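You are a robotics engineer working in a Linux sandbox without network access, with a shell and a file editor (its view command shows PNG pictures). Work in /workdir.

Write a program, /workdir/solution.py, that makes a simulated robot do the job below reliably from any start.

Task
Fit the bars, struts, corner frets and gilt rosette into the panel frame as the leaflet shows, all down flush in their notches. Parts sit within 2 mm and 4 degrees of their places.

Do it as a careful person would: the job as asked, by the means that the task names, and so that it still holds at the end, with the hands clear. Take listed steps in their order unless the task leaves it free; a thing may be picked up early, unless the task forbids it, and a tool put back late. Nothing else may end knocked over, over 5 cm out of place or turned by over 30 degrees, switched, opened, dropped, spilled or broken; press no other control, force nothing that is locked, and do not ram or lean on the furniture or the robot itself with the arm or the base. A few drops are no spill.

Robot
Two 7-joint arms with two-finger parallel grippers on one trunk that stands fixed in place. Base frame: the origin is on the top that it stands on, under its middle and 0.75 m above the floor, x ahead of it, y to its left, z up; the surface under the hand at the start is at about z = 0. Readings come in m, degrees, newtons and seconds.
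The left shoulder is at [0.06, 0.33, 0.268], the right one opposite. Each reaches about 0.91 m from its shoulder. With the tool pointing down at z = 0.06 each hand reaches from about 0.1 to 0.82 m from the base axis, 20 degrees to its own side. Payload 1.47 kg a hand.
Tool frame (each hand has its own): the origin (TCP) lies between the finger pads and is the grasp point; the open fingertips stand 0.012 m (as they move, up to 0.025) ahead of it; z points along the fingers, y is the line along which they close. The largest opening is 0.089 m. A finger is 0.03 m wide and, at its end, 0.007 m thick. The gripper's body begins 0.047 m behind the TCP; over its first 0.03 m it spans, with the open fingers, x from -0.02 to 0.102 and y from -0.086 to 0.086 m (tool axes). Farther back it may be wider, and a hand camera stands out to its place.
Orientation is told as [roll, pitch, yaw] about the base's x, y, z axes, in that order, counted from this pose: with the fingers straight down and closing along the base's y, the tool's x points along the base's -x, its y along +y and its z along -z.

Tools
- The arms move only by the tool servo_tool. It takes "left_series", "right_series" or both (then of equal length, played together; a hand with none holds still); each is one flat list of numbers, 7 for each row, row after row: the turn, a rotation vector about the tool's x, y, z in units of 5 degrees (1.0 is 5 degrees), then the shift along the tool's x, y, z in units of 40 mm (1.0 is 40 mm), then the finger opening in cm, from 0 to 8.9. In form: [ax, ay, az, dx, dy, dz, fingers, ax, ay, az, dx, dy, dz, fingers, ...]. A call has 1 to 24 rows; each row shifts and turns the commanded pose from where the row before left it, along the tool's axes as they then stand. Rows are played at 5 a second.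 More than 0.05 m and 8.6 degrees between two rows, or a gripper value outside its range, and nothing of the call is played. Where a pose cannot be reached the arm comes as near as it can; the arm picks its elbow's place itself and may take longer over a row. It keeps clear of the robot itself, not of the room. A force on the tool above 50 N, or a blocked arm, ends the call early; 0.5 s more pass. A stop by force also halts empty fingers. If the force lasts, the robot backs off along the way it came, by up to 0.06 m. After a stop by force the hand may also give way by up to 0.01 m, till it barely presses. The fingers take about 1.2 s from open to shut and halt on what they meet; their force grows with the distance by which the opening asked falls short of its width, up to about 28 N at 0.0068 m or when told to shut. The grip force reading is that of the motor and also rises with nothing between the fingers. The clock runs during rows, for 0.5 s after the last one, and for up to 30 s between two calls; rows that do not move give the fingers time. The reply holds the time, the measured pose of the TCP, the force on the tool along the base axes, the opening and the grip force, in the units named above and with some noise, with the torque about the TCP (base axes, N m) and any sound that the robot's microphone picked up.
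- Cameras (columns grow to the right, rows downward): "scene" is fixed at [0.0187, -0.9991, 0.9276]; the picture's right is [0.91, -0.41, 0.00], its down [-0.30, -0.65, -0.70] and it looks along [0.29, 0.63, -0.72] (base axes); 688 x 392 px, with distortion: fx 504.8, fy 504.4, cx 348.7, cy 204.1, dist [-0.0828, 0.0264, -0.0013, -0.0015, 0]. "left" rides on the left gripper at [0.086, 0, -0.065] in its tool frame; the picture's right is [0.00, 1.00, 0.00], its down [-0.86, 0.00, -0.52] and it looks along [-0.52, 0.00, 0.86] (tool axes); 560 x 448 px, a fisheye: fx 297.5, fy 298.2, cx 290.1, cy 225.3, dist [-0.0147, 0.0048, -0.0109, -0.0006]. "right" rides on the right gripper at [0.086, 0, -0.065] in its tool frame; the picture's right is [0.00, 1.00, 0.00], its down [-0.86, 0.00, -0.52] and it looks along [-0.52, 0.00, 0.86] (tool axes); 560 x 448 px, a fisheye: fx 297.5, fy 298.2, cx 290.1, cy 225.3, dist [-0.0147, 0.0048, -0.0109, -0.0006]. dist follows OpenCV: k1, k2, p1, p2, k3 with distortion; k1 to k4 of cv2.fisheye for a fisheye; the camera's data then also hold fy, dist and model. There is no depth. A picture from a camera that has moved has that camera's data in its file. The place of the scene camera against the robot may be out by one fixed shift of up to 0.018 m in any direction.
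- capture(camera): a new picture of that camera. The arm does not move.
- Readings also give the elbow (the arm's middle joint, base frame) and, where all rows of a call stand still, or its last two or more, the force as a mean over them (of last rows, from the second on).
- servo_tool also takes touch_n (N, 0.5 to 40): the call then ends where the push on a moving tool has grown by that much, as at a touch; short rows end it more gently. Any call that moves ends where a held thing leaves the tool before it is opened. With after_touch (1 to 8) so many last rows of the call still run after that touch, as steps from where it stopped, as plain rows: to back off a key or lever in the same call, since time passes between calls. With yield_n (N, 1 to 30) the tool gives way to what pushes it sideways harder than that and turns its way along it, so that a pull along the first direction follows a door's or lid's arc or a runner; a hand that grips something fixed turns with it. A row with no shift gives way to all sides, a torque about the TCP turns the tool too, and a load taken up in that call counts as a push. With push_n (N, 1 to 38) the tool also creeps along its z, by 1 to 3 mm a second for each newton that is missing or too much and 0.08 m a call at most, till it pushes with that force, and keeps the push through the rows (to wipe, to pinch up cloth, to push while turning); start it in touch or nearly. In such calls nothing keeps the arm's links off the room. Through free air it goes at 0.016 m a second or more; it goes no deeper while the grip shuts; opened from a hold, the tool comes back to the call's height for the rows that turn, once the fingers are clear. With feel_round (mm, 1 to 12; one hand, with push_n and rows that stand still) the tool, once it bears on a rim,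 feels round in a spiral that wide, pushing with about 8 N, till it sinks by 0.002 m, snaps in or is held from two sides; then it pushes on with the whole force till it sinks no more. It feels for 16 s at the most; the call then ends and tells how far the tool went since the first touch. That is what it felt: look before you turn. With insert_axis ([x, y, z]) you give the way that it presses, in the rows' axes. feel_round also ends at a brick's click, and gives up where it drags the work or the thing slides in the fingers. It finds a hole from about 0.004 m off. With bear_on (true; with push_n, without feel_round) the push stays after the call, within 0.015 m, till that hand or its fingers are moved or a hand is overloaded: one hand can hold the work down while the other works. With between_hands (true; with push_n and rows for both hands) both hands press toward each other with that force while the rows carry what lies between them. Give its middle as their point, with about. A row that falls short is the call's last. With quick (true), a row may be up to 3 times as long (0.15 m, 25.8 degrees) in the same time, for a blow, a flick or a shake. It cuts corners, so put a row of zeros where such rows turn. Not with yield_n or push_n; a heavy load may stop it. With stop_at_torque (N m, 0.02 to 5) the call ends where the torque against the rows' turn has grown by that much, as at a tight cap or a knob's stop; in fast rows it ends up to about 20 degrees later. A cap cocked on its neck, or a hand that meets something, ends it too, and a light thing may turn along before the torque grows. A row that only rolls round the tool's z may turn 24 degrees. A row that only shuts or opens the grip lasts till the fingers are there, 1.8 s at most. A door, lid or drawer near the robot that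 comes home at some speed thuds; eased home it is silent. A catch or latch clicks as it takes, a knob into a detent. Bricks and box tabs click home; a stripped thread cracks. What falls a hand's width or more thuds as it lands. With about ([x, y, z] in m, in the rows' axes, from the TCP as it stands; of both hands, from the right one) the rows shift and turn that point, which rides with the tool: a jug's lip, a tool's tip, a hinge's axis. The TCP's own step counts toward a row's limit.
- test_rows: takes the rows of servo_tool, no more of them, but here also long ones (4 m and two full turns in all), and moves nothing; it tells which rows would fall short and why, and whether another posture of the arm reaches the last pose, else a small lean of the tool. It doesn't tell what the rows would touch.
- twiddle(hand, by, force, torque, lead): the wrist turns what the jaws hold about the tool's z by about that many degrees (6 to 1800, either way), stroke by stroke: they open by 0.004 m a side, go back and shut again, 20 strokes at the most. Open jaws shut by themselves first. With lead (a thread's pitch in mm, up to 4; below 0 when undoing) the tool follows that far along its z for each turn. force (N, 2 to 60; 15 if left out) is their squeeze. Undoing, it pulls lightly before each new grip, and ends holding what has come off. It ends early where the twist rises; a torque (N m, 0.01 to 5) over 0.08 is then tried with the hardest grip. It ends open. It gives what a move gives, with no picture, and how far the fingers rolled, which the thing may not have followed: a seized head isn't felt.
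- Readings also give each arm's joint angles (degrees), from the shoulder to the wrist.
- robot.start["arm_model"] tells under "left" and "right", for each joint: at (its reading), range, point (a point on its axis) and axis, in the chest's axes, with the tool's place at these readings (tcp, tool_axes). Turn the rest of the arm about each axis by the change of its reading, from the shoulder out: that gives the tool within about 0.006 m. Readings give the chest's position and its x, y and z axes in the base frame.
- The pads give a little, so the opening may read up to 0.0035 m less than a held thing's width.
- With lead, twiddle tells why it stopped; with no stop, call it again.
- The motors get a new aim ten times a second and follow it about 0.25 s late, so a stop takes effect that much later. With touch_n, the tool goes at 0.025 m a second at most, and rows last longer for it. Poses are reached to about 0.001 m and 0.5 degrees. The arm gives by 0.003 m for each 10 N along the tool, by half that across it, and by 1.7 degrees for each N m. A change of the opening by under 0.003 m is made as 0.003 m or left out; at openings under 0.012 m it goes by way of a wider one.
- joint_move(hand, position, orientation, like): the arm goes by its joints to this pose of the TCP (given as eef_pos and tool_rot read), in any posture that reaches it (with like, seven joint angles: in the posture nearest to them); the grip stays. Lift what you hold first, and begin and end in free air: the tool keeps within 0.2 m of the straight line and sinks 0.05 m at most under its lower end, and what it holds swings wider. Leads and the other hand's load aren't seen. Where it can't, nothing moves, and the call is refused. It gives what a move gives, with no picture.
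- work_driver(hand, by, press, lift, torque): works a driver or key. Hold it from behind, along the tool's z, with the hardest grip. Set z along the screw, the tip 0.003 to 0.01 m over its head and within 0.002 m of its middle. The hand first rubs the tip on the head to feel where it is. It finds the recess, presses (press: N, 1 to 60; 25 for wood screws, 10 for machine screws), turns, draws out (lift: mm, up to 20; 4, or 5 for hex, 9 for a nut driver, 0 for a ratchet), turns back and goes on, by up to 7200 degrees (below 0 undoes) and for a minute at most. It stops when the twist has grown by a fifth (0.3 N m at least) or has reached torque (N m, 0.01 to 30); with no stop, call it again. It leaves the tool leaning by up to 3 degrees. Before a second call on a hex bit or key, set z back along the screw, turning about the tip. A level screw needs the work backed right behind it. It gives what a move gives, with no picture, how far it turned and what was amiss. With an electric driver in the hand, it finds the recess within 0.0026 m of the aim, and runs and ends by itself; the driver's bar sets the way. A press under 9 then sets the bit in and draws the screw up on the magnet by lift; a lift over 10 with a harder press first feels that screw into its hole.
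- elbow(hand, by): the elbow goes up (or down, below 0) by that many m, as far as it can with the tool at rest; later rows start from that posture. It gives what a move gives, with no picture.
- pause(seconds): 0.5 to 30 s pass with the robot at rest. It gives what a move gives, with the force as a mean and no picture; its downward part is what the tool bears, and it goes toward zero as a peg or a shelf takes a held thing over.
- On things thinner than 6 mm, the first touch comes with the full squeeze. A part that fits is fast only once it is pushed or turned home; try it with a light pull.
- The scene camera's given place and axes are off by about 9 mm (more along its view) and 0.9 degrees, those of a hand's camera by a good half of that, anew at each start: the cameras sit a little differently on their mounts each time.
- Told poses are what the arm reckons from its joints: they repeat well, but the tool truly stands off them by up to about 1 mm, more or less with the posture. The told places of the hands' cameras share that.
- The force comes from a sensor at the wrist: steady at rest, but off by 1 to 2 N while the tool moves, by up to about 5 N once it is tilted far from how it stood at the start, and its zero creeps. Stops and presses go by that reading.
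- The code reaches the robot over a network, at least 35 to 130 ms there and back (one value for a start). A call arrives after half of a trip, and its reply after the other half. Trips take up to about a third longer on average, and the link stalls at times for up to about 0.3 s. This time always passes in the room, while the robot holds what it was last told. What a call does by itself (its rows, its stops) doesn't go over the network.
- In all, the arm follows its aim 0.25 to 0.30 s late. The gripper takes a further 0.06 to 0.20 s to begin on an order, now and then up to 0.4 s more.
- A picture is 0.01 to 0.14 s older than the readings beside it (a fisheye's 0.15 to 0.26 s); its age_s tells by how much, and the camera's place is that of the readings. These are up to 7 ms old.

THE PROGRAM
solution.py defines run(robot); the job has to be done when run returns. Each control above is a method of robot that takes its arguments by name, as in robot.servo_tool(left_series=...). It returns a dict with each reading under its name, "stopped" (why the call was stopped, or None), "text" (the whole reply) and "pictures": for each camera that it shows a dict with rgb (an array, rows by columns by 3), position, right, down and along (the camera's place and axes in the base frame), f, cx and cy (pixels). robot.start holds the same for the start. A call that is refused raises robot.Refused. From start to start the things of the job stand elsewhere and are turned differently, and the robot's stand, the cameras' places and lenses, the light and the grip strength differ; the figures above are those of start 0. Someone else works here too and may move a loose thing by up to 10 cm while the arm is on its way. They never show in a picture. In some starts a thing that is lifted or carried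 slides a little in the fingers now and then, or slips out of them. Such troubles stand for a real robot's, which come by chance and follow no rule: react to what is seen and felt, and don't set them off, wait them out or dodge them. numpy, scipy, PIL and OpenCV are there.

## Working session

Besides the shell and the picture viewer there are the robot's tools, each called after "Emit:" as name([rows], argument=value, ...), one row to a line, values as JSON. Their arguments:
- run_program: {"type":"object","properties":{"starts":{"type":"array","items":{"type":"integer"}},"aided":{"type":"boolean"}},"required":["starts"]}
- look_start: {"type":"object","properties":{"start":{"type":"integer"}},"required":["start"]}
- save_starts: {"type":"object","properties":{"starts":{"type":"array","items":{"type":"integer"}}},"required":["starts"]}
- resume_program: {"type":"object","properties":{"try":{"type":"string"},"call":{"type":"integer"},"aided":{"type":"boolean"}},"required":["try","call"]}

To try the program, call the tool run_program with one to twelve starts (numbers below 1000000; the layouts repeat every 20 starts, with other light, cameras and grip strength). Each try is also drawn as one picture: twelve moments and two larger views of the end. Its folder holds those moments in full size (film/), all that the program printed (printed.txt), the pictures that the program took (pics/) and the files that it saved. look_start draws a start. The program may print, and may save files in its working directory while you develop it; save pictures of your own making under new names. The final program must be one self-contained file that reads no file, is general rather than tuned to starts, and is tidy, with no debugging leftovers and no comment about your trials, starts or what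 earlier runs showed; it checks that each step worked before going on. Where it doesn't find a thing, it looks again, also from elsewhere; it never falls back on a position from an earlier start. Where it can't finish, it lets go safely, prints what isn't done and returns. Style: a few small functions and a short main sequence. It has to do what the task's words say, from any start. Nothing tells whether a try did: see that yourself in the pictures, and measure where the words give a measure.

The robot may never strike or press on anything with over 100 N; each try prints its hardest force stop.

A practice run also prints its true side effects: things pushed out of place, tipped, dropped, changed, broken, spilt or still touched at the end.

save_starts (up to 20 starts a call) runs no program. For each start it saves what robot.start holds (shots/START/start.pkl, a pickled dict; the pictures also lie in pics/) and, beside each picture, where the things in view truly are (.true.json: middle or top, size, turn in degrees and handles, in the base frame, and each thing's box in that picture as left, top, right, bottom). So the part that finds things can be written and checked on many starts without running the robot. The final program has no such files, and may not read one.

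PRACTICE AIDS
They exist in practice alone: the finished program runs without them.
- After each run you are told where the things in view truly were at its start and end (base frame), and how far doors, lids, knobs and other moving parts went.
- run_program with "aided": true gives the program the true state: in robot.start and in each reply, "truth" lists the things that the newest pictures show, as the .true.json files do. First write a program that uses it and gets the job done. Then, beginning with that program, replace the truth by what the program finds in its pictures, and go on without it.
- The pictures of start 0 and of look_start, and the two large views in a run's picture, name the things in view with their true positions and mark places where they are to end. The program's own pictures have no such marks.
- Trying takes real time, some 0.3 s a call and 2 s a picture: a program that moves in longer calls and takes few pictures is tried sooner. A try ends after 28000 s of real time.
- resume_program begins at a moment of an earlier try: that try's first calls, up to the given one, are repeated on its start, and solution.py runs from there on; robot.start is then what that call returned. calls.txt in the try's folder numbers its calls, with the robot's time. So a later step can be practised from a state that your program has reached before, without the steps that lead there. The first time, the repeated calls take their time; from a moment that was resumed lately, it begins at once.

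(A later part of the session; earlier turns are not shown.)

```bash
cd /workdir && cat src/a_geom.py src/b_view.py src/c_find.py
```

```text
"""Fit bars, struts, corner frets and rosette into the lattice panel frame.

The hand cameras are calibrated on the frame. Parts are found by their outlines and measured by
their edges, then picked up, let into their notches by feel and checked, in the leaflet's order.
Poses are 4 x 4 matrices, lengths are metres; only the drawings of the parts are in millimetres.
"""
import itertools
from collections import namedtuple

import cv2
import numpy as np
from numpy.linalg import inv, norm
from scipy.spatial.transform import Rotation

DEBUG = False
MM, DEG = 0.001, np.pi / 180
UP = np.array([0.0, 0.0, 1.0])
DOWN = np.diag([-1.0, 1.0, -1.0, 1.0])


class Setback(Exception):
    """A step did not work out; the caller looks again and tries anew."""


# ---------------------------------------------------------------- poses

def pose(place=(0, 0, 0), turn=(0, 0, 0)):
    """The pose at a place with a rotation vector; a stack of either gives a stack of poses."""
    T = np.zeros(np.broadcast_shapes(np.shape(place), np.shape(turn))[:-1] + (4, 4))
    T[..., :3, :3], T[..., :3, 3], T[..., 3, 3] = Rotation.from_rotvec(turn).as_matrix(), place, 1
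    return T


def spin(degrees):
    return pose(turn=UP * degrees * DEG)


def rotvec(T):
    return Rotation.from_matrix(T[..., :3, :3]).as_rotvec()


def apply(T, points):
    """Points moved by a pose, or by each pose of a stack."""
    return points @ np.swapaxes(T[..., :3, :3], -1, -2) + T[..., None, :3, 3]


def nudge(T, step):
    """T shifted by step[:3] and turned about its own origin by step[3:], both in base axes."""
    T = T.copy()
    T[:3, :3] = Rotation.from_rotvec(step[3:]).as_matrix() @ T[:3, :3]
    T[:3, 3] += step[:3]
    return T


def raised(T, height):
    return pose(UP * height) @ T


def levelled(T, height):
    """The upright pose at that height nearest to T."""
    return pose([*T[:2, 3], height], UP * np.arctan2(T[1, 0], T[0, 0]))


def gap_between(A, B):
    """Distance and angle between two poses."""
    return norm(A[:3, 3] - B[:3, 3]), norm(rotvec(inv(A) @ B))


def shortest_turn(a, b):
    """Rotation vector that lays unit vector a onto unit vector b."""
    axis = np.cross(a, b)
    return axis / (norm(axis) + 1e-12) * np.arctan2(norm(axis), a @ b)


def wrapped(angle):
    return (angle + np.pi) % (2 * np.pi) - np.pi


# ---------------------------------------------------------------- shapes

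def as_boxes(rows):
    """Rows (x0, x1, y0, y1, z0, z1) in mm as an array [box, low or high, axis]."""
    return np.array(rows, float).reshape(-1, 3, 2).transpose(0, 2, 1) * MM


def distance(boxes, points):
    """Signed distance of points from a union of boxes."""
    best = np.full(points.shape[:-1], np.inf)
    for low, high in boxes:
        out = np.maximum(low - points, points - high)
        best = np.minimum(best, norm(np.maximum(out, 0), axis=-1) + np.minimum(out.max(-1), 0))
    return best


def lattice(*axes):
    return np.stack(np.meshgrid(*axes, indexing="ij"), -1).reshape(-1, len(axes)).astype(float)


def spread(low, high, step):
    count = max(1, round((high - low) / step))
    return low + (np.arange(count) + 0.5) / count * (high - low)


def convex_edges(boxes, step):
    """Samples of the outer edges of a union of boxes: [sample, (point, along, outward), axis]."""
    found = []
    for low, high in boxes:
        for a in range(3):
            along = np.eye(3)[a]
            quadrants = lattice(*[[0] if k == a else [-1, 1] for k in range(3)])
            points = lattice(*[spread(low[k] + MM, high[k] - MM, step) if k == a else [low[k], high[k]]
                               for k in range(3)])
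            filled = distance(boxes, points[:, None] + 1e-5 * quadrants) < 0
            found += [(p, along, -quadrants[f][0]) for p, f in zip(points, filled) if f.sum() == 1]
    return np.array(found)


def skin(boxes, step):
    """Samples of the surface of a union of boxes, and their outward normals times their areas."""
    points, normals = [], []
    for (low, high), a, sign in itertools.product(boxes, range(3), (-1, 1)):
        face = lattice(*[[(low, high)[sign > 0][k]] if k == a else spread(low[k], high[k], step) for k in range(3)])
        outward, area = sign * np.eye(3)[a], np.prod(np.delete(high - low, a)) / len(face)
        face = face[distance(boxes, face + 1e-5 * outward) > 0]
        points, normals = points + list(face), normals + [outward * area] * len(face)
    return np.array(points), np.array(normals)


def rail(upper, lower):
    """A stick 12 wide and 18 high along x, from the spans of its upper and its lower half."""
    return [(a, b, -6, 6, 0, 9) for a, b in upper] + [(a, b, -6, 6, -9, 0) for a, b in lower]


def notched(end, notches, width=12.8):
    marks = [-end] + [at + side * width / 2 for at in notches for side in (-1, 1)] + [end]
    return list(zip(marks[::2], marks[1::2]))


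def quarters(rows, count):
    """The boxes together with their copies turned by quarter turns about z."""
    if count == 0:
        return []
    return rows + quarters([(-y1, -y0, x0, x1, z0, z1) for x0, x1, y0, y1, z0, z1 in rows], count - 1)


def pinch(x, y, turn, cost, width=12, z=4.5):
    """Two faces for the pads, width apart round (x, y, z); at turn 0 the fingers shut along y."""
    return Pinch(np.array([x, y, z]) * MM, spin(turn)[:3, 1], width * MM, cost)


Pinch = namedtuple("Pinch", "centre axis width cost")
Part = namedtuple("Part", "shape T")


class Shape:
    """A thing made of boxes, with its origin at the middle height of the finished lattice.

    Places are where it belongs in the frame, twins the turns that leave it looking the same,
    overturns those that leave it looking nearly so, sides the ways it can lie half overturned,
    and tops the spots to press it home by.
    """

    def __init__(self, name, rows, rounded=(), pinches=(), places=(), symmetry=1, overturns=(), sides=(), tops=[(0, 0, 9)]):
        self.name, self.pinches, self.tops = name, pinches, np.array(tops) * MM
        self.boxes = as_boxes(list(rows) + list(rounded))
        edges = convex_edges(as_boxes(rows), 2.5 * MM)
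        self.edges = edges[distance(as_boxes(rounded), edges[:, 0]) > 2 * MM]
        self.skin, self.normals = skin(self.boxes, 7 * MM)
        self.middle = self.skin.mean(0)
        self.places = [spin(turn) @ pose((x * MM, y * MM, 0)) for x, y, turn in places]
        self.twins = [spin(360 / symmetry * k) for k in range(symmetry)]
        self.overturns = [pose(turn=np.array(turn) * DEG) for turn in [(0, 0, 0), *overturns]]
        self.sides = [pose(UP * -3 * MM, np.array(turn) * DEG) for turn in sides]


def frame_shapes():
    """The frame, and the same with only the bold line where its walls meet the paper."""
    side = [(116, 128.2, -128.2, 128.2, -13, 9), (110, 116, -116, 116, -13, 0)]
    side += [(110, 116, a, b, 0, 9) for a, b in notched(116, (-79, -42, 0, 42, 79), 13.2)]
    whole, bold = [Shape("frame", quarters(side, 4)) for _ in range(2)]
    whole.edges = whole.edges[whole.edges[:, 0, 2] > -7 * MM]
    foot = np.array([((0.11, y, -0.009), (0, 1, 0), (-1, 0, 0.1)) for y in spread(-0.107, 0.107, 2 * MM)])
    bold.edges = np.concatenate([foot @ spin(90 * k)[:3, :3].T for k in range(4)])
    whole.edges = np.concatenate([whole.edges, bold.edges])
    return whole, bold


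FRAME, PAPER = frame_shapes()
FRAME_HEIGHT = 0.025
BOARD = as_boxes([(-900, 900, -900, 900, -90, -25), (-165, 165, -390, 390, -25, -13)])
BACKING = as_boxes([(-129, 129, -129, 129, -13, -9)])

ROLLS = [(90, 0, 0), (270, 0, 0), (180, 0, 0)]
BAR_ENDS = [pinch(s * way, 0, 0, cost) for s, cost in ((62, 4), (92, 9)) for way in (1, -1)]
NOTCHED = Shape("notched bar", rail(notched(114.8, (-42, 0, 42)), [(-109.5, 109.5)]),
                pinches=[pinch(21, 0, 0, 0), pinch(-21, 0, 0, 0)] + BAR_ENDS,
                places=[(0, 42, 90), (0, 42, 270)], symmetry=2, overturns=ROLLS)
BRIDGING = Shape("bridging bar", rail(notched(114.8, [0]), notched(109.5, (-42, 42))),
                 pinches=[pinch(15, 0, 0, 0), pinch(-15, 0, 0, 0)] + BAR_ENDS,
                 places=[(0, 42, 0), (0, 42, 180)], symmetry=2, overturns=ROLLS)
STRUT = Shape("strut", rail([(-35.8, 35.8)], [(-30.5, 30.5)]),
              pinches=[pinch(s, 0, 0, abs(s) / 8) for s in (0, -20, 20)] + [pinch(0, 0, 90, 2, 71.6)],
              places=[(79, 0, turn) for turn in (0, 90, 180, 270)], symmetry=2, overturns=ROLLS, sides=ROLLS[:2])
FRET = Shape("corner fret", rail([(-6, 35.8)], [(-6, 30.5)]) + [(-6, 6, 6, 35.8, 0, 9), (-6, 6, 6, 30.5, -9, 0)],
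             pinches=[p for s in (23.5, 27) for p in (pinch(s, 0, 0, s / 8 - 3), pinch(0, s, 90, s / 8 - 3))]
             + [pinch(14.9, 0, 90, 2, 41.8), pinch(0, 14.9, 0, 2, 41.8), pinch(14.9, 14.9, 45, 2, 59.1)],
             places=[(79, 79, turn) for turn in (0, 90, 180, 270)],
             overturns=[(127.28, 127.28, 0)], sides=[(90, 0, 0), (0, -90, 0)], tops=[(34, 0, 9), (0, 34, 9)])
ROSETTE = Shape("rosette", quarters(rail([(6, 41)], [(6, 35.5)]), 4) + rail([(-6, 6)], [(-6, 6)]),
                rounded=quarters([(10, 17, -10, 10, 9, 20)], 4) + [(-10, 10, -10, 10, 9, 22)],
                pinches=[pinch(0, 0, turn, 0, 37, 15) for turn in (0, 45, 90, 135)]
                + [pinch(35 * x, 35 * y, 90 * y, 5) for x, y in ((1, 0), (0, 1), (-1, 0), (0, -1))],
                places=[(0, 0, 0)], symmetry=4, tops=[(0, 0, 22)])
ORDER = [NOTCHED, BRIDGING, STRUT, FRET, ROSETTE]
BARS = ORDER[:2]


# ---------------------------------------------------------------- pictures

def sample(image, pixels):
    """The image's values at an array of pixels; zero outside it."""
    count = pixels.size // 2
    rows = np.resize(pixels.astype(np.float32), (count // 1000 + 1, 1000, 2))
    values = cv2.remap(image, rows, None, cv2.INTER_LINEAR).reshape(-1, *image.shape[2:])
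    return values[:count].reshape(pixels.shape[:-1] + image.shape[2:])


def hidden(boxes, T, eye, points):
    """Which points a thing at pose T hides from the eye."""
    start = apply(inv(T), eye[None])
    ray = (apply(inv(T), points) - start)[:, None] + 1e-12
    enter, leave = (boxes[:, 0] - start) / ray, (boxes[:, 1] - start) / ray
    near, far = np.minimum(enter, leave).max(-1), np.maximum(enter, leave).min(-1)
    return ((near < far) & (near < 1) & (far > 0)).any(-1)


def fingertip(opening):
    """How far the fingertips stand ahead of the TCP."""
    return np.interp(opening, np.array([0, 12, 30, 45, 65, 89]) * MM, [24.3, 25, 24.8, 23.4, 20, 12.3]) * MM


def gripper_outline(opening):
    """Boxes in the tool frame that cover what the hand camera sees of its own gripper."""
    inner, tip = opening / 2 / MM - 0.8, fingertip(opening) / MM
    rows = [(-16, 16, inner, inner + 9, -30, tip + 1), (-16, 16, inner, inner + 14, -30, tip - 15),
            (-17, 18, inner, inner + 21, -60, tip - 39), (-17, 18, inner, 80, -60, tip - 50)]
    rows += [(x0, x1, -y1, -y0, z0, z1) for x0, x1, y0, y1, z0, z1 in rows]
    return as_boxes(rows + [(-30, 30, -70, 70, -60, -41)])


class View:
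    """One picture of a hand camera, with the pose T that the camera truly had."""

    def __init__(self, picture, tool, opening, mount):
        self.lens, self.tool, self.opening = picture, tool, opening
        self.image = 16 * np.sqrt(picture["rgb"].astype(np.float32) + 3)
        axes = Rotation.from_matrix(np.array([picture[k] for k in ("right", "down", "along")]).T)
        self.told = pose(picture["position"], axes.as_rotvec())
        self.mount(mount)

    def mount(self, offset):
        """Take on the camera's offset from its told pose, and mask the gripper and the lens rim."""
        self.T = self.told @ pose(offset[:3], offset[3:])
        self.clear = np.zeros(self.image.shape[:2], np.float32)
        cv2.circle(self.clear, (round(self.lens["cx"]), round(self.lens["cy"])), round(self.lens["f"] * 0.98), 1, -1)
        self.clear[self.outline(gripper_outline(self.opening), self.tool)] = 0

    def pixel(self, points):
        lens = self.lens
        q = (points - self.T[:3, 3]) @ self.T[:3, :3]
        radius = np.hypot(q[..., 0], q[..., 1]) + 1e-12
        angle = np.minimum(np.arctan2(radius, q[..., 2]), 1.3)
        scale = angle * np.polyval([*lens["dist"][::-1], 1], angle ** 2) / radius
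        return np.stack([lens["f"] * scale * q[..., 0] + lens["cx"], lens["fy"] * scale * q[..., 1] + lens["cy"]], -1)

    def outline(self, boxes, T):
        """The pixels that boxes at pose T cover."""
        mask = np.zeros(self.image.shape[:2], np.uint8)
        for low, high in boxes:
            long = np.argmax(high - low)
            cuts = np.linspace(low[long], high[long], 2 + int((high - low)[long] / 0.02))
            for piece in zip(cuts, cuts[1:]):
                corners = lattice(*[piece if k == long else (low[k], high[k]) for k in range(3)])
                hull = cv2.convexHull((self.pixel(apply(T, corners)) * 16).astype(np.int32))
                cv2.fillConvexPoly(mask, hull, 1, shift=4)
        return mask > 0

    def flat(self, image, corner, size, step):
        """The picture as a map [x, y] of the level plane through corner."""
        cells = lattice(np.arange(size[0]), np.arange(size[1]), [0]).reshape(*size, 3)
        return sample(image, self.pixel(corner + cells * step))


# ---------------------------------------------------------------- fitting edges

def measure(view, shape, T, reach, others=()):
    """Seek the shape's visible edges within reach pixels of where pose T puts them.

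    Gives the edge points, the pixels that each moves across its edge per metre of shift,
    the offsets found in pixels, and how distinct each find is (0 to 1).
    """
    points = apply(T, shape.edges[:, 0])
    along, outward = shape.edges[:, 1] @ T[:3, :3].T, shape.edges[:, 2] @ T[:3, :3].T
    seen = np.nonzero(sample(view.clear, view.pixel(points)) > 0.99)[0]
    for other, at in [(shape, T), *others]:
        seen = seen[~hidden(other.boxes, at, view.T[:3, 3], points[seen] + 0.2 * MM * outward[seen])]
    if not len(seen):
        return np.zeros((0, 3)), np.zeros((0, 3)), np.zeros(0), np.zeros(0)
    points, pixels = points[seen], view.pixel(points[seen])
    slope = np.stack([(view.pixel(points + 1e-5 * axis) - pixels) / 1e-5 for axis in np.eye(3)], -1)
    tangent = np.einsum("nij,nj->ni", slope, along[seen])
    tangent /= norm(tangent, axis=1, keepdims=True)
    normal = tangent[:, ::-1] * [1, -1]
    steps = np.arange(-reach - 1.5, reach + 1.6, 0.5)
    strip = normal[:, None, None] * steps[:, None, None] + tangent[:, None, None] * np.arange(-2, 3)[:, None]
    profile = sample(view.image, pixels[:, None, None] + strip).mean(2)
    slope, jump = np.einsum("ni,nij->nj", normal, slope), profile[:, 4:] - profile[:, :-4]
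    change, boldness = norm(jump, axis=-1), 0.5
    if shape is PAPER:
        inward = np.sign(np.sum(slope * outward[seen], axis=1, keepdims=True))
        change, boldness = np.maximum(jump.sum(-1) * inward, 0), 2
    before, here, after, steps = change[:, :-2], change[:, 1:-1], change[:, 2:], steps[3:-3]
    merit = (here >= before) * (here > after) * here ** boldness * np.exp(-0.7 * (steps / reach) ** 2)
    best = np.arange(len(merit)), merit.argmax(1)
    before, here, after = before[best], here[best], after[best]
    offset = steps[best[1]] + 0.25 * np.clip((before - after) / np.minimum(before - 2 * here + after, -1e-6), -1, 1)
    weight = (merit[best] > 0) * here ** 2 / (here ** 2 + 15 ** 2)
    return points, slope, offset, weight


def levers(points, slope, centre):
    """Pixels of edge movement per shift and per turn about centre."""
    return np.c_[slope, np.cross(points - centre, slope)]


def robust_step(A, offset, weight, so_far, sigma, reach):
    """Least squares that sheds outliers and keeps so_far + step within about sigma of zero."""
    step, stiffness = np.zeros(A.shape[1]), 1 / np.square(sigma)
    for slack in (1.0, 0.7, 0.5, 0.33, 0.33):
        w = 0.3 * weight / (1 + ((offset - A @ step) / (slack * reach)) ** 2) ** 2
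        step = np.linalg.solve(A.T @ (A * w[:, None]) + np.diag(stiffness), A.T @ (w * offset) - stiffness * so_far)
    return step


def fit(views, shape, T, sigma, reaches, others=(), axes=np.eye(3)):
    """Refine pose T on the edges in the views; sigma is its freedom along and about the axes."""
    basis, total, start = np.kron(np.eye(2), axes), np.zeros(6), T
    for reach in reaches:
        points, slope, offset, weight = map(np.concatenate, zip(*[measure(v, shape, T, reach, others) for v in views]))
        total += robust_step(levers(points, slope, T[:3, 3]) @ basis, offset, weight, total, sigma, reach)
        T = nudge(start, basis @ total)
    return T


def support(views, shape, T, others=()):
    """The share of the visible edges that the pictures show where pose T puts them, and their number."""
    _, _, offset, weight = map(np.concatenate, zip(*[measure(v, shape, T, 2.5, others) for v in views]))
    return np.sum(weight * np.exp(-0.5 * offset ** 2)) / max(len(weight), 1), len(weight)


def firmness(views, shape, T, others=()):
    """The support of the edges along the shape's x and of those along its y."""
    _, slope, offset, weight = map(np.concatenate, zip(*[measure(v, shape, T, 2.5, others) for v in views]))
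    across = np.abs(slope @ T[:3, :2]).argmax(1)
    return [(round(float(np.sum((weight * np.exp(-0.5 * offset ** 2))[across == k]) / max((across == k).sum(), 1)), 2), int((across == k).sum())) for k in (0, 1)]


def fit_mount(views, shape, frame, mount, reaches, seated):
    """Refine the camera's offset and the frame's pose together; each view may stray a little."""
    sigma = [0.008] * 3 + [0.01] * 3 + [0.02, 0.02, 1e-5, 1e-5, 1e-5, 0.1] + ([4e-4] * 3 + [1e-3] * 3) * len(views)
    total = np.r_[mount, np.zeros(len(sigma) - 6)]
    start = frame = levelled(frame, FRAME_HEIGHT)
    for reach in reaches:
        blocks = []
        for k, view in enumerate(views, 2):
            view.mount(total[:6])
            view.T = nudge(view.T, total[6 * k:6 * k + 6])
            points, slope, offset, weight = measure(view, shape, frame, reach, [(s, frame @ T) for s, T in seated])
            A = np.zeros((len(points), len(total)))
            A[:, 6 * k:6 * k + 6] = by_camera = -levers(points, slope, view.T[:3, 3])
            A[:, :6] = by_camera @ np.kron(np.eye(2), view.T[:3, :3])
            A[:, 6:12] = levers(points, slope, frame[:3, 3])
            blocks.append((A, offset, weight))
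        total += robust_step(*map(np.concatenate, zip(*blocks)), total, sigma, reach)
        frame = nudge(start, total[6:12])
    return levelled(frame, FRAME_HEIGHT), total[:6]


def spot_frame(view):
    """Rough pose of the frame, a pale square in a dark rim, or None."""
    step, size = 3 * MM, (261, 261)
    corner = np.r_[view.T[:2, 3] - 0.39, 0.02]
    shade = 2 * np.log(view.flat(view.image.mean(2), corner, size, step) + 1)
    clear = view.flat(view.clear, corner, size, step)
    cells = lattice(np.arange(-60, 61), np.arange(-60, 61), [0]) * step
    best = 0.3, None
    for turn in range(-45, 45, 3):
        sides = []
        for side in range(4):
            x, y = apply(spin(-turn - 90 * side), cells).T[:2].reshape(2, 121, 121)
            bands = [((abs(x - at) < 0.007) & (abs(y) < 0.1)).astype(np.float32) for at in (0.095, 0.119)]
            pale, dark = [cv2.filter2D(shade * clear, -1, b) / (cv2.filter2D(clear, -1, b) + 3) for b in bands]
            sides.append(pale - dark)
        contrast = np.min(sides, 0)
        cell = np.unravel_index(contrast.argmax(), size)
        if contrast[cell] > best[0]:
            best = contrast[cell], pose([*(corner[:2] + np.array(cell) * step), FRAME_HEIGHT]) @ spin(turn)
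    return best[1]


# ---------------------------------------------------------------- finding parts

RANDOM = np.random.default_rng(0)


def paper_colour(view, frame):
    cells = lattice(spread(-0.1, 0.1, 0.008), spread(-0.1, 0.1, 0.008), [-0.009])
    colours = sample(view.image, view.pixel(apply(frame, cells)))
    return np.median(colours[colours[:, 1] >= np.percentile(colours[:, 1], 70)], 0)


def woodiness(view, paper):
    """Per pixel: 1 for red wood or gold, -1 for anything else, 0 where unsure."""
    red, green, blue = 2 * np.log(cv2.GaussianBlur(view.image, (0, 0), 0.8) / paper).transpose(2, 0, 1)
    redder = (red - green) / np.interp(green, [-2.5, -1, 0], [0.4, 0.2, 0.08]) - 1
    golden = np.min([green - blue - 0.4, red - green + 0.1, green + 1.3], 0) / 0.3
    return (np.interp(np.maximum(redder, golden), [-1, 0, 0.4], [-1, 0, 1]) * view.clear).astype(np.float32)


def explain(views, part):
    """Take a known thing out of the views' wood maps."""
    for view in views:
        taken = cv2.dilate(view.outline(part.shape.boxes, part.T).astype(np.uint8), np.ones((3, 3))) > 0
        view.wood[taken & ((view.wood < 0) if part.shape is FRAME else (view.wood > 0))] = 0


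def cover(views, shape, poses, count=np.positive):
    """For each pose, the wood maps summed over the area that the shape would show."""
    points, total = apply(poses, shape.skin), 0
    for view in views:
        rays = apply(inv(poses), view.T[None, :3, 3])[:, 0] - shape.middle
        facing = np.maximum(rays / norm(rays, axis=1, keepdims=True) @ shape.normals.T, 0)
        total = total + (facing * count(sample(view.wood, view.pixel(points)))).sum(1)
    return total * (points[..., 2].min(1) > -4 * MM)


def ground(work, points):
    """Height of the table, board or paper under points."""
    on_board, on_paper = [(np.abs((points - T[:3, 3]) @ T[:3, :2]) < size).all(-1)
                          for T, size in ((work.board, (0.165, 0.39)), (work.frame, 0.11))]
    return 0.012 * on_board + 0.004 * on_paper


def climb(work, views, shape, spot, flat):
    """Poses of the shape through a spot that cover the most wood, by random climbing; the best first."""
    count, middle = 400 if flat else 900, shape.middle
    turns = UP * RANDOM.uniform(-np.pi, np.pi, (count, 1)) if flat else Rotation.random(count, RANDOM).as_rotvec()
    poses = pose(spot, turns) @ pose(-shape.skin[RANDOM.integers(len(shape.skin), size=count)])
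    if flat:
        poses[:, 2, 3] = ground(work, apply(poses, middle[None])[:, 0]) + 9 * MM
    spans = shape.skin.var(0)
    freedom = np.r_[(spans / 0.006 ** 2) ** 0.25, 1 / np.sqrt(spans.sum() - spans)] * ([1, 1, 0, 0, 0, 1] if flat else 1)
    scores = cover(views, shape, poses)
    for size in np.geomspace(5 * MM, 0.8 * MM, 30 if flat else 70):
        best = np.argsort(-scores)[:max(int(count * (size / (10 * MM)) ** 2), 16)]
        poses, scores = poses[best], scores[best]
        steps = RANDOM.uniform(-1, 1, (len(poses), 6)) ** 5 * 4 * size * freedom
        trials = poses @ pose(middle + steps[:, :3], steps[:, 3:]) @ pose(-middle)
        gains = cover(views, shape, trials) - scores
        poses[gains > 0], scores = trials[gains > 0], scores + np.maximum(gains, 0)
    return poses[np.argsort(-scores)]


def distinct(shape, poses, count):
    """The first few poses that differ clearly from each other."""
    kept = []
    for T in poses:
        if all(distance(shape.boxes, apply(inv(other) @ T, shape.skin)).max() > 4 * MM for other in kept):
            kept.append(T)
    return kept[:count]


def refined(views, part, others, flat):
    """The part fitted to its edges; a flat one only slides and turns about the vertical."""
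    others, T = [o for o in others if norm(o.T[:3, 3] - part.T[:3, 3]) < 0.25], part.T
    sigma = np.r_[[2 * MM] * 3, [6 * DEG] * 3] * ([1, 1, 1e-3, 1e-4, 1e-4, 1] if flat else 1)
    for reaches in ((5, 4, 3), (3, 2)):
        T = fit(views, part.shape, T, sigma, reaches, others)
    return Part(part.shape, T), *support(views, part.shape, T, others)


def at_rest(work, part):
    """Whether a part can lie so: on the table in front of the leaflet, on the board or on things there."""
    points = apply(part.T, part.shape.skin)
    middle = points.mean(0)
    if any(np.mean(distance(shape.boxes, apply(inv(T), points)) < MM) > 0.5 for shape, T in work.things()):
        return False
    low = points[:, 2].min() < (0.037 if ground(work, middle) else 0.004) and middle[2] < 0.06
    return low and middle[0] < work.board[0, 3] + 0.2


def guesses(work, views, spot, flat):
    """Parts that could be the wood at a spot, along with those that look much like them."""
    parts = [Part(shape, T) for shape in ORDER for T in distinct(shape, climb(work, views, shape, spot, flat), 2)]
    areas = np.array([cover(views, shape, T[None])[0] for shape, T in parts])
    parts = [part for part, area in zip(parts, areas) if area > 0.75 * areas.max()]
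    parts += [Part(other, T) for shape, T in parts if shape in BARS for other in BARS if other is not shape]
    return parts if flat else [Part(shape, T @ over) for shape, T in parts for over in shape.overturns]


def identify(work, views, spot):
    """The part that best explains the wood at a spot, or None. Flat and upright is the likeliest."""
    best = 0, None, 0
    for flat in (True, False):
        for guess in guesses(work, views, spot, flat):
            part, edges, count = refined(views, guess, work.things(), flat)
            wood, whole = [cover(views, part.shape, part.T[None], way)[0] for way in (np.positive, np.abs)]
            merit = ((edges - 0.3) * count + wood / 60e-6) * (1 if flat else 0.85) * (1 if part.T[2, 2] > 0.7 else 0.93)
            if DEBUG: print('   ', flat, part.shape.name, part.T[:3, 3] * 1e3, part.T[2, :3], round(wood * 1e6), round(wood / (whole + 1e-9), 2), round(edges, 2), count, round(merit))
            if wood > max(1.7 - 2 * edges, 0.25) * whole and edges > 0.42 and merit > best[0] and at_rest(work, part):
                best = merit, part, edges
        if best[2] > 0.55 and best[1].T[2, 3] > 0.018:
            break
    if best[1]: log('   found', best[1].shape.name, best[1].T[:3, 3] * 1e3, best[1].T[2, :3], best[2])
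    return best[1]


def find_loose(work, views):
    """Note the parts that the views show, apart from the seated ones."""
    work.loose = []
    for view in views:
        view.wood = woodiness(view, work.paper)
    for thing in work.things():
        explain(views, thing)
    cells = lattice(spread(-0.28, 0.195, 5 * MM), spread(-0.13, 0.56, 5 * MM) * work.hand.side, [-0.015, -0.005, 0.005, 0.015])
    cells = apply(work.board, cells)
    pixels = [view.pixel(cells) for view in views]
    ranges = np.array([norm(cells - v.T[:3, 3], axis=1) + 9 * (sample(v.clear, p) < 1) for v, p in zip(views, pixels)])
    used = (ranges <= np.sort(ranges, 0)[5]) & (ranges < 9)
    untried = used.sum(0) >= 2
    for _ in range(35):
        votes = sum(sample(cv2.GaussianBlur(v.wood, (0, 0), 2), p) * u for v, p, u in zip(views, pixels, used))
        votes *= untried / (used.sum(0) + 0.5)
        best = votes.argmax()
        if votes[best] < 0.45:
            break
        if DEBUG: print('spot', cells[best] * 1e3, votes[best], np.nonzero(used[:, best])[0])
        part = identify(work, [view for view, u in zip(views, used[:, best]) if u], cells[best])
        if part:
            work.loose.append(part)
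            explain(views, part)
        untried &= norm((cells - cells[best])[:, :2], axis=1) > (0.005 if part else 0.025)
```

```bash
cd /workdir && cat src/d_hand.py src/e_plan.py
```

```text
# ---------------------------------------------------------------- hands

WIDE = 0.089


def tool_pose(place, yaw, pitch=0):
    """The tool pointing down; a pitch above 0 makes its camera look more steeply down."""
    return pose(place) @ spin(yaw) @ pose(turn=(0, pitch * DEG, 0)) @ DOWN


def lean_and_yaw(T):
    """Split the tool's orientation into a yaw and a lean (a level rotation vector) after it."""
    lean = shortest_turn(-UP, T[:3, 2])
    upright = pose(turn=-lean) @ T @ DOWN
    return lean, np.arctan2(upright[1, 0], upright[0, 0])


class Hand:
    """One arm with its gripper and camera, and what it has seen in its own coordinates."""

    def __init__(self, robot, name):
        self.robot, self.name, self.reading = robot, name, robot.start
        self.side = 1 if name == "left" else -1
        self.shoulder = np.array(robot.start["arm_model"][name]["point"][1]) + robot.start["chest position"]
        self.opening, self.aim, self.calls, self.mount = WIDE, self.tool, 1, np.zeros(6)

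    def read(self, what):
        return np.array(self.reading[f"{self.name}_{what}"])

    @property
    def tool(self):
        turn = Rotation.from_euler("xyz", self.read("tool_rot"), degrees=True)
        return pose(self.read("eef_pos"), turn.as_rotvec()) @ DOWN

    def twist(self, T):
        """About how far the wrist is turned from the middle of its range with the tool at T."""
        away = (T[:3, 3] - 0.25 * T[:3, 2] - self.shoulder)[:2]
        return wrapped(lean_and_yaw(T)[1] - np.arctan2(away[1], away[0]) - np.pi)

    def way(self, goal, pace, unwind=False):
        """Poses from the present aim to goal, pace metres apart at most."""
        (lean0, yaw0), (lean1, yaw1) = lean_and_yaw(self.aim), lean_and_yaw(goal)
        turn, start = wrapped(yaw1 - yaw0), self.aim[:3, 3]
        if unwind:
            needed = self.twist(goal) - self.side * self.read("joint angles")[6] * DEG
            turn += 2 * np.pi * round((needed - turn) / (2 * np.pi))
        shift = goal[:3, 3] - start
        count = int(np.ceil(max(norm(shift) / pace, (abs(turn) + norm(lean1 - lean0)) / (8 * DEG), 1)))
        return [pose(start + shift * k, lean0 + (lean1 - lean0) * k) @ pose(turn=UP * (yaw0 + turn * k)) @ DOWN
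                for k in np.arange(1, count + 1) / count]

    def play(self, poses, **options):
        """Send the tool through the poses; tells whether it was stopped or fell short.

        Rows count from the commanded pose, which is followed here by reckoning: the readings
        scatter round it, so they only correct it by their running mean since the last stop.
        """
        for first in range(0, len(poses), 24):
            rows = []
            for after in poses[first:first + 24]:
                step, self.aim = inv(self.aim) @ after, after
                rows += [*(rotvec(step) / (5 * DEG)), *(step[:3, 3] / 0.04), self.opening * 100]
            self.reading = self.robot.servo_tool(**{f"{self.name}_series": [float(x) for x in rows]}, **options)
            error = np.r_[self.tool[:3, 3] - self.aim[:3, 3], rotvec(self.tool @ inv(self.aim))]
            free = norm(self.read("ft_force")) < 2
            log('   play', len(rows) // 7, options, self.tool[:3, 3] * 1e3, 'err', error[:3] * 1e3, error[3:] / DEG, 'F', self.read('ft_force'), self.read('ft_torque'), self.read('finger_gap'), self.reading['clock'], 'q', self.read('joint angles').astype(int), 'ez', self.read('elbow')[2], (self.reading['stopped'] or '')[:90], [l for l in self.reading['text'].split('\n') if not l.startswith(('left_', 'right_', 'chest', 'clock', 'stopped'))] or '')
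            if self.reading["stopped"] or norm(error[:3]) > (4 if free else 8) * MM or norm(error[3:]) > 3 * DEG:
                self.aim, self.calls = self.tool, 1
                return True
        if free:
            self.calls = min(self.calls + 1, 6)
            self.aim = nudge(self.aim, error / self.calls)
        return False

    def move(self, goal, pace=0.04, unwind=False):
        """Go straight to goal through free air."""
        if self.play(self.way(goal, pace, unwind) + [goal]):
            raise Setback(f"the {self.name} hand was stopped on its way")

    def travel(self, goal, pace=0.04):
        """Move with the wrist turning the way that keeps it in its range; the elbow sags with that and is put up again."""
        self.move(goal, pace, unwind=True)
        if abs(self.read("joint angles")[2]) > 15:
            self.reading = self.robot.elbow(hand=self.name, by=0.3)
            log('   elbow', (self.tool - self.aim)[:3, 3] * 1e3, 'q', self.read('joint angles').astype(int), 'ez', self.read('elbow')[2], self.reading['stopped'])

    def feel(self, goal, newtons, pace=0.004):
        """Go straight toward goal until something pushes back; tells whether something did."""
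        return self.play(self.way(goal, pace), touch_n=newtons)

    def fingers(self, opening):
        """Open or shut the fingers; gives the gap they come to."""
        self.opening = opening
        self.play([self.aim])
        return float(self.read("finger_gap"))

    def look(self):
        picture = self.robot.capture(camera=self.name)["pictures"][self.name]
        return View(picture, self.tool, float(self.read("finger_gap")), self.mount)

    def rise(self, height):
        """Go straight up until the fingertips are at least that high."""
        lacking = height - apply(self.aim, UP[None] * fingertip(0))[0, 2]
        if lacking > 0:
            self.move(raised(self.aim, lacking), pace=0.02)

    def park(self):
        self.rise(0.15)
        self.travel(tool_pose((0.36, 0.4 * self.side, 0.27), 180 + 90 * self.side))


# ---------------------------------------------------------------- choosing a grasp

Grasp = namedtuple("Grasp", "cost part tool width opening target lift")
BODY = np.r_[lattice([-0.02, 0.04, 0.102], [-0.086, 0, 0.086], [-0.047]), lattice([-0.05, 0.11], [-0.06, 0.06], [-0.1]),
             lattice([-0.05, 0.05], [-0.05, 0.05], [-0.18, -0.28])]


def finger_points(width, opening):
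    """Points in the tool frame over the room that both fingers need while they shut on that width."""
    tip, inner = fingertip(width), opening / 2
    across = np.linspace(-0.015, 0.015, 7)
    points = np.r_[lattice(across, [inner, inner + 0.007], tip - np.array([0, 4]) * MM),
                   lattice(across, [inner, inner + 0.007, inner + 0.012], tip - np.array([8, 16, 24, 32]) * MM),
                   lattice(across[::6], [inner, inner + 0.007], tip - np.arange(2, 24, 2) * MM),
                   lattice(across[::3], [inner, inner + 0.021], tip - np.array([40, 50]) * MM)]
    return np.r_[points, points * [1, -1, 1]]


def solids(work, but=None):
    """Boxes and poses of all there is to bump into, but for one part."""
    things = [(thing.shape.boxes, thing.T) for thing in work.things() if thing is not but]
    return things + [(BOARD, work.board), (BACKING, work.frame)]


def clearance(points, solids):
    """Least distance of points from the solids, up to 3 cm."""
    gaps = [0.03]
    for boxes, T in solids:
        local = apply(inv(T), points)
        close = ((boxes[:, 0] < local.max(0) + 0.03) & (boxes[:, 1] > local.min(0) - 0.03)).all(1)
        gaps.append(distance(boxes[close], local).min())
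    return min(gaps)


def strain(work, T):
    """A cost for the tool standing at T: for a hard reach, a twisted wrist, a lean, and passing the board's ends."""
    wrist = T[:3, 3] - 0.247 * T[:3, 2] - work.hand.shoulder
    x, y, z = apply(inv(work.board) @ T, BODY).T
    overhang = max((x - 0.17 - 0.4 * z).max(), (np.abs(y) - 0.43 - np.maximum(z - 0.15, 0)).max())
    excesses = [(0.235 - norm(wrist[:2])) / 0.012, (norm(wrist) - 0.62) / 0.012, overhang / 0.02, (0.005 - z.min()) / 0.005,
                (abs(work.hand.twist(T)) / DEG - 135) / 8, (np.arccos(-T[2, 2].clip(-1, 1)) / DEG - 20) / 15]
    return np.sum(np.maximum(excesses, 0) ** 2)


def staleness(work, T):
    """A cost for a grasp like those that were tried before."""
    return sum(3 * max(1 - norm(T[:3, 3] - old[:3, 3]) / 0.03 - norm(T[:3, :3] - old[:3, :3]), 0) for old in work.tried)


def holds(part):
    """Ways to hold a part as it lies: a cost, the tool's pose in the part's frame, and the width between the pads."""
    shape, down = part.shape, -part.T[2, :3]
    for (centre, axis, width, cost), way in itertools.product(shape.pinches, (1, -1)):
        if abs(axis @ down) > 0.75:
            continue
        y = axis * way
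        x = np.cross(y, down) / norm(np.cross(y, down))
        square = pose(centre, Rotation.from_matrix(np.array([x, y, np.cross(x, y)]).T).as_rotvec())
        cost += (x @ (shape.middle - centre) > 3 * MM) * (1.5 if shape in BARS else -0.5)
        pitch, depth, aside = lattice((0, -12, 12, -25, 25, 42, 60), (9.5, 6.5, 4, 2, 0), (0, -7, 7, -12.5, 12.5)).T
        tips = square @ pose(turn=np.outer(pitch * DEG, (0, 1, 0))) @ pose(np.c_[aside, 0 * aside, depth] * MM)
        pads = [lattice(spread(-0.014, 0.014, 2 * MM), [side * (width / 2 - 4 * MM)], spread(-0.015, -MM, MM)) for side in (1, -1)]
        contact = np.min([(distance(shape.boxes, apply(tips, pad)) < 0).mean(1) for pad in pads], 0)
        costs = cost + np.abs(pitch) / 10 + np.abs(aside) / 10 + 1.5 / (contact + 1e-3) - 1.5
        yield from ((c, T @ pose(-UP * fingertip(width)), width) for c, T in zip(costs[contact > 0.11], tips[contact > 0.11]))


def room_to_take(part, tool, width, others):
    """The cost of a tight squeeze for the open fingers round the part, and the best opening."""
    options = [(np.inf, None)]
    if distance(part.shape.boxes, apply(tool, finger_points(width, width + 5 * MM))).min() > 1.2 * MM:
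        for spare, price in ((12 * MM, 0), (8 * MM, 1), (5 * MM, 3)):
            room = clearance(apply(part.T @ tool, finger_points(width, width + spare)), others)
            options += [(price + 2.5 * max(3.5 - room / MM, 0), width + spare)] * bool(room > MM)
    return min(options)


def release_height(target, tool, width, others):
    """How far above the target a part has to be let go for the fingers to be free there, or None."""
    points = apply(target @ tool, finger_points(width, width + 7 * MM))
    free = itertools.takewhile(lambda lift: clearance(points + UP * lift, others) > 0.4 * MM, np.arange(6)[::-1] * MM)
    return min(free, default=None)


def plan_grasp(work, part, targets, best):
    """The cheapest way to take the part to one of the target poses, if it is cheaper than the best so far."""
    others = solids(work, but=part)
    if clearance(apply(raised(part.T, 8 * MM), part.shape.skin), others) < -2 * MM:
        return best
    options = [(cost + strain(work, part.T @ tool) + staleness(work, part.T @ tool), tool, width)
               for cost, tool, width in holds(part)]
    for cost, tool, width in sorted(options, key=lambda option: option[0]):
        if cost >= best.cost:
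            break
        squeeze, opening = room_to_take(part, tool, width, others)
        for target in targets if cost + squeeze < best.cost else ():
            turning = abs(work.hand.twist(target @ tool) - work.hand.twist(part.T @ tool)) / np.pi
            leaning = norm(lean_and_yaw(target @ tool)[0]) / (8 * DEG)
            total = cost + squeeze + strain(work, target @ tool) + turning + leaning
            lift = release_height(target, tool, width, others) if total < best.cost else None
            if lift is not None and total + lift / (3 * MM) < best.cost:
                best = Grasp(total + lift / (3 * MM), part, tool, width, opening, target, lift)
    return best


def free_spots(work, shape, rests, but=None):
    """The roomiest poses for setting a part down on this hand's side of the board, one for each heading."""
    others, spots = solids(work, but)[:-2], []
    middles = lattice([0, -0.04, 0.04, 0.08], np.array([0.22, 0.19, 0.25, 0.28, 0.31, 0.34]) * work.hand.side, [-0.004])
    for rest, turn in itertools.product(rests, range(0, 360, 30)):
        lying = spin(turn) @ pose(apply(rest, shape.middle[None])[0] * [-1, -1, 0]) @ rest
        poses = [work.board @ T for T in pose(middles) @ lying if (np.abs(apply(T, shape.skin)[:, :2]) < (0.16, 0.385)).all()]
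        rooms = [clearance(apply(T, shape.skin), others) for T in poses]
        spots += [poses[np.argmax(rooms)]] if max(rooms, default=0) > 0.012 else []
    return spots


def plan_next(work, shape):
    """The best grasp to seat a part of this shape; failing a good one, to shift such a part or one in its way."""
    best = Grasp(80, *[None] * 6)
    parts = [part for part in work.loose if part.shape is shape]
    seats = [work.frame @ place @ twin for place in work.free_places(shape) for twin in shape.twins]
    for part in parts:
        best = plan_grasp(work, part, seats, best)
    to_seat, best = best, best._replace(cost=best.cost - 10)
    near = [other for other in work.loose if other.shape is not shape
            and clearance(apply(other.T, other.shape.skin), [(shape.boxes, part.T) for part in parts]) < 0.015]
    for group in (parts, near):
        for part in group if best.part is to_seat.part and best.cost > 0 else ():
            rests = [np.eye(4)] + part.shape.sides * bool(part.T[2, 2] < -0.5)
            best = plan_grasp(work, part, free_spots(work, part.shape, rests, but=part), best)
    return (to_seat, True) if best.target is to_seat.target else (best, False)
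```

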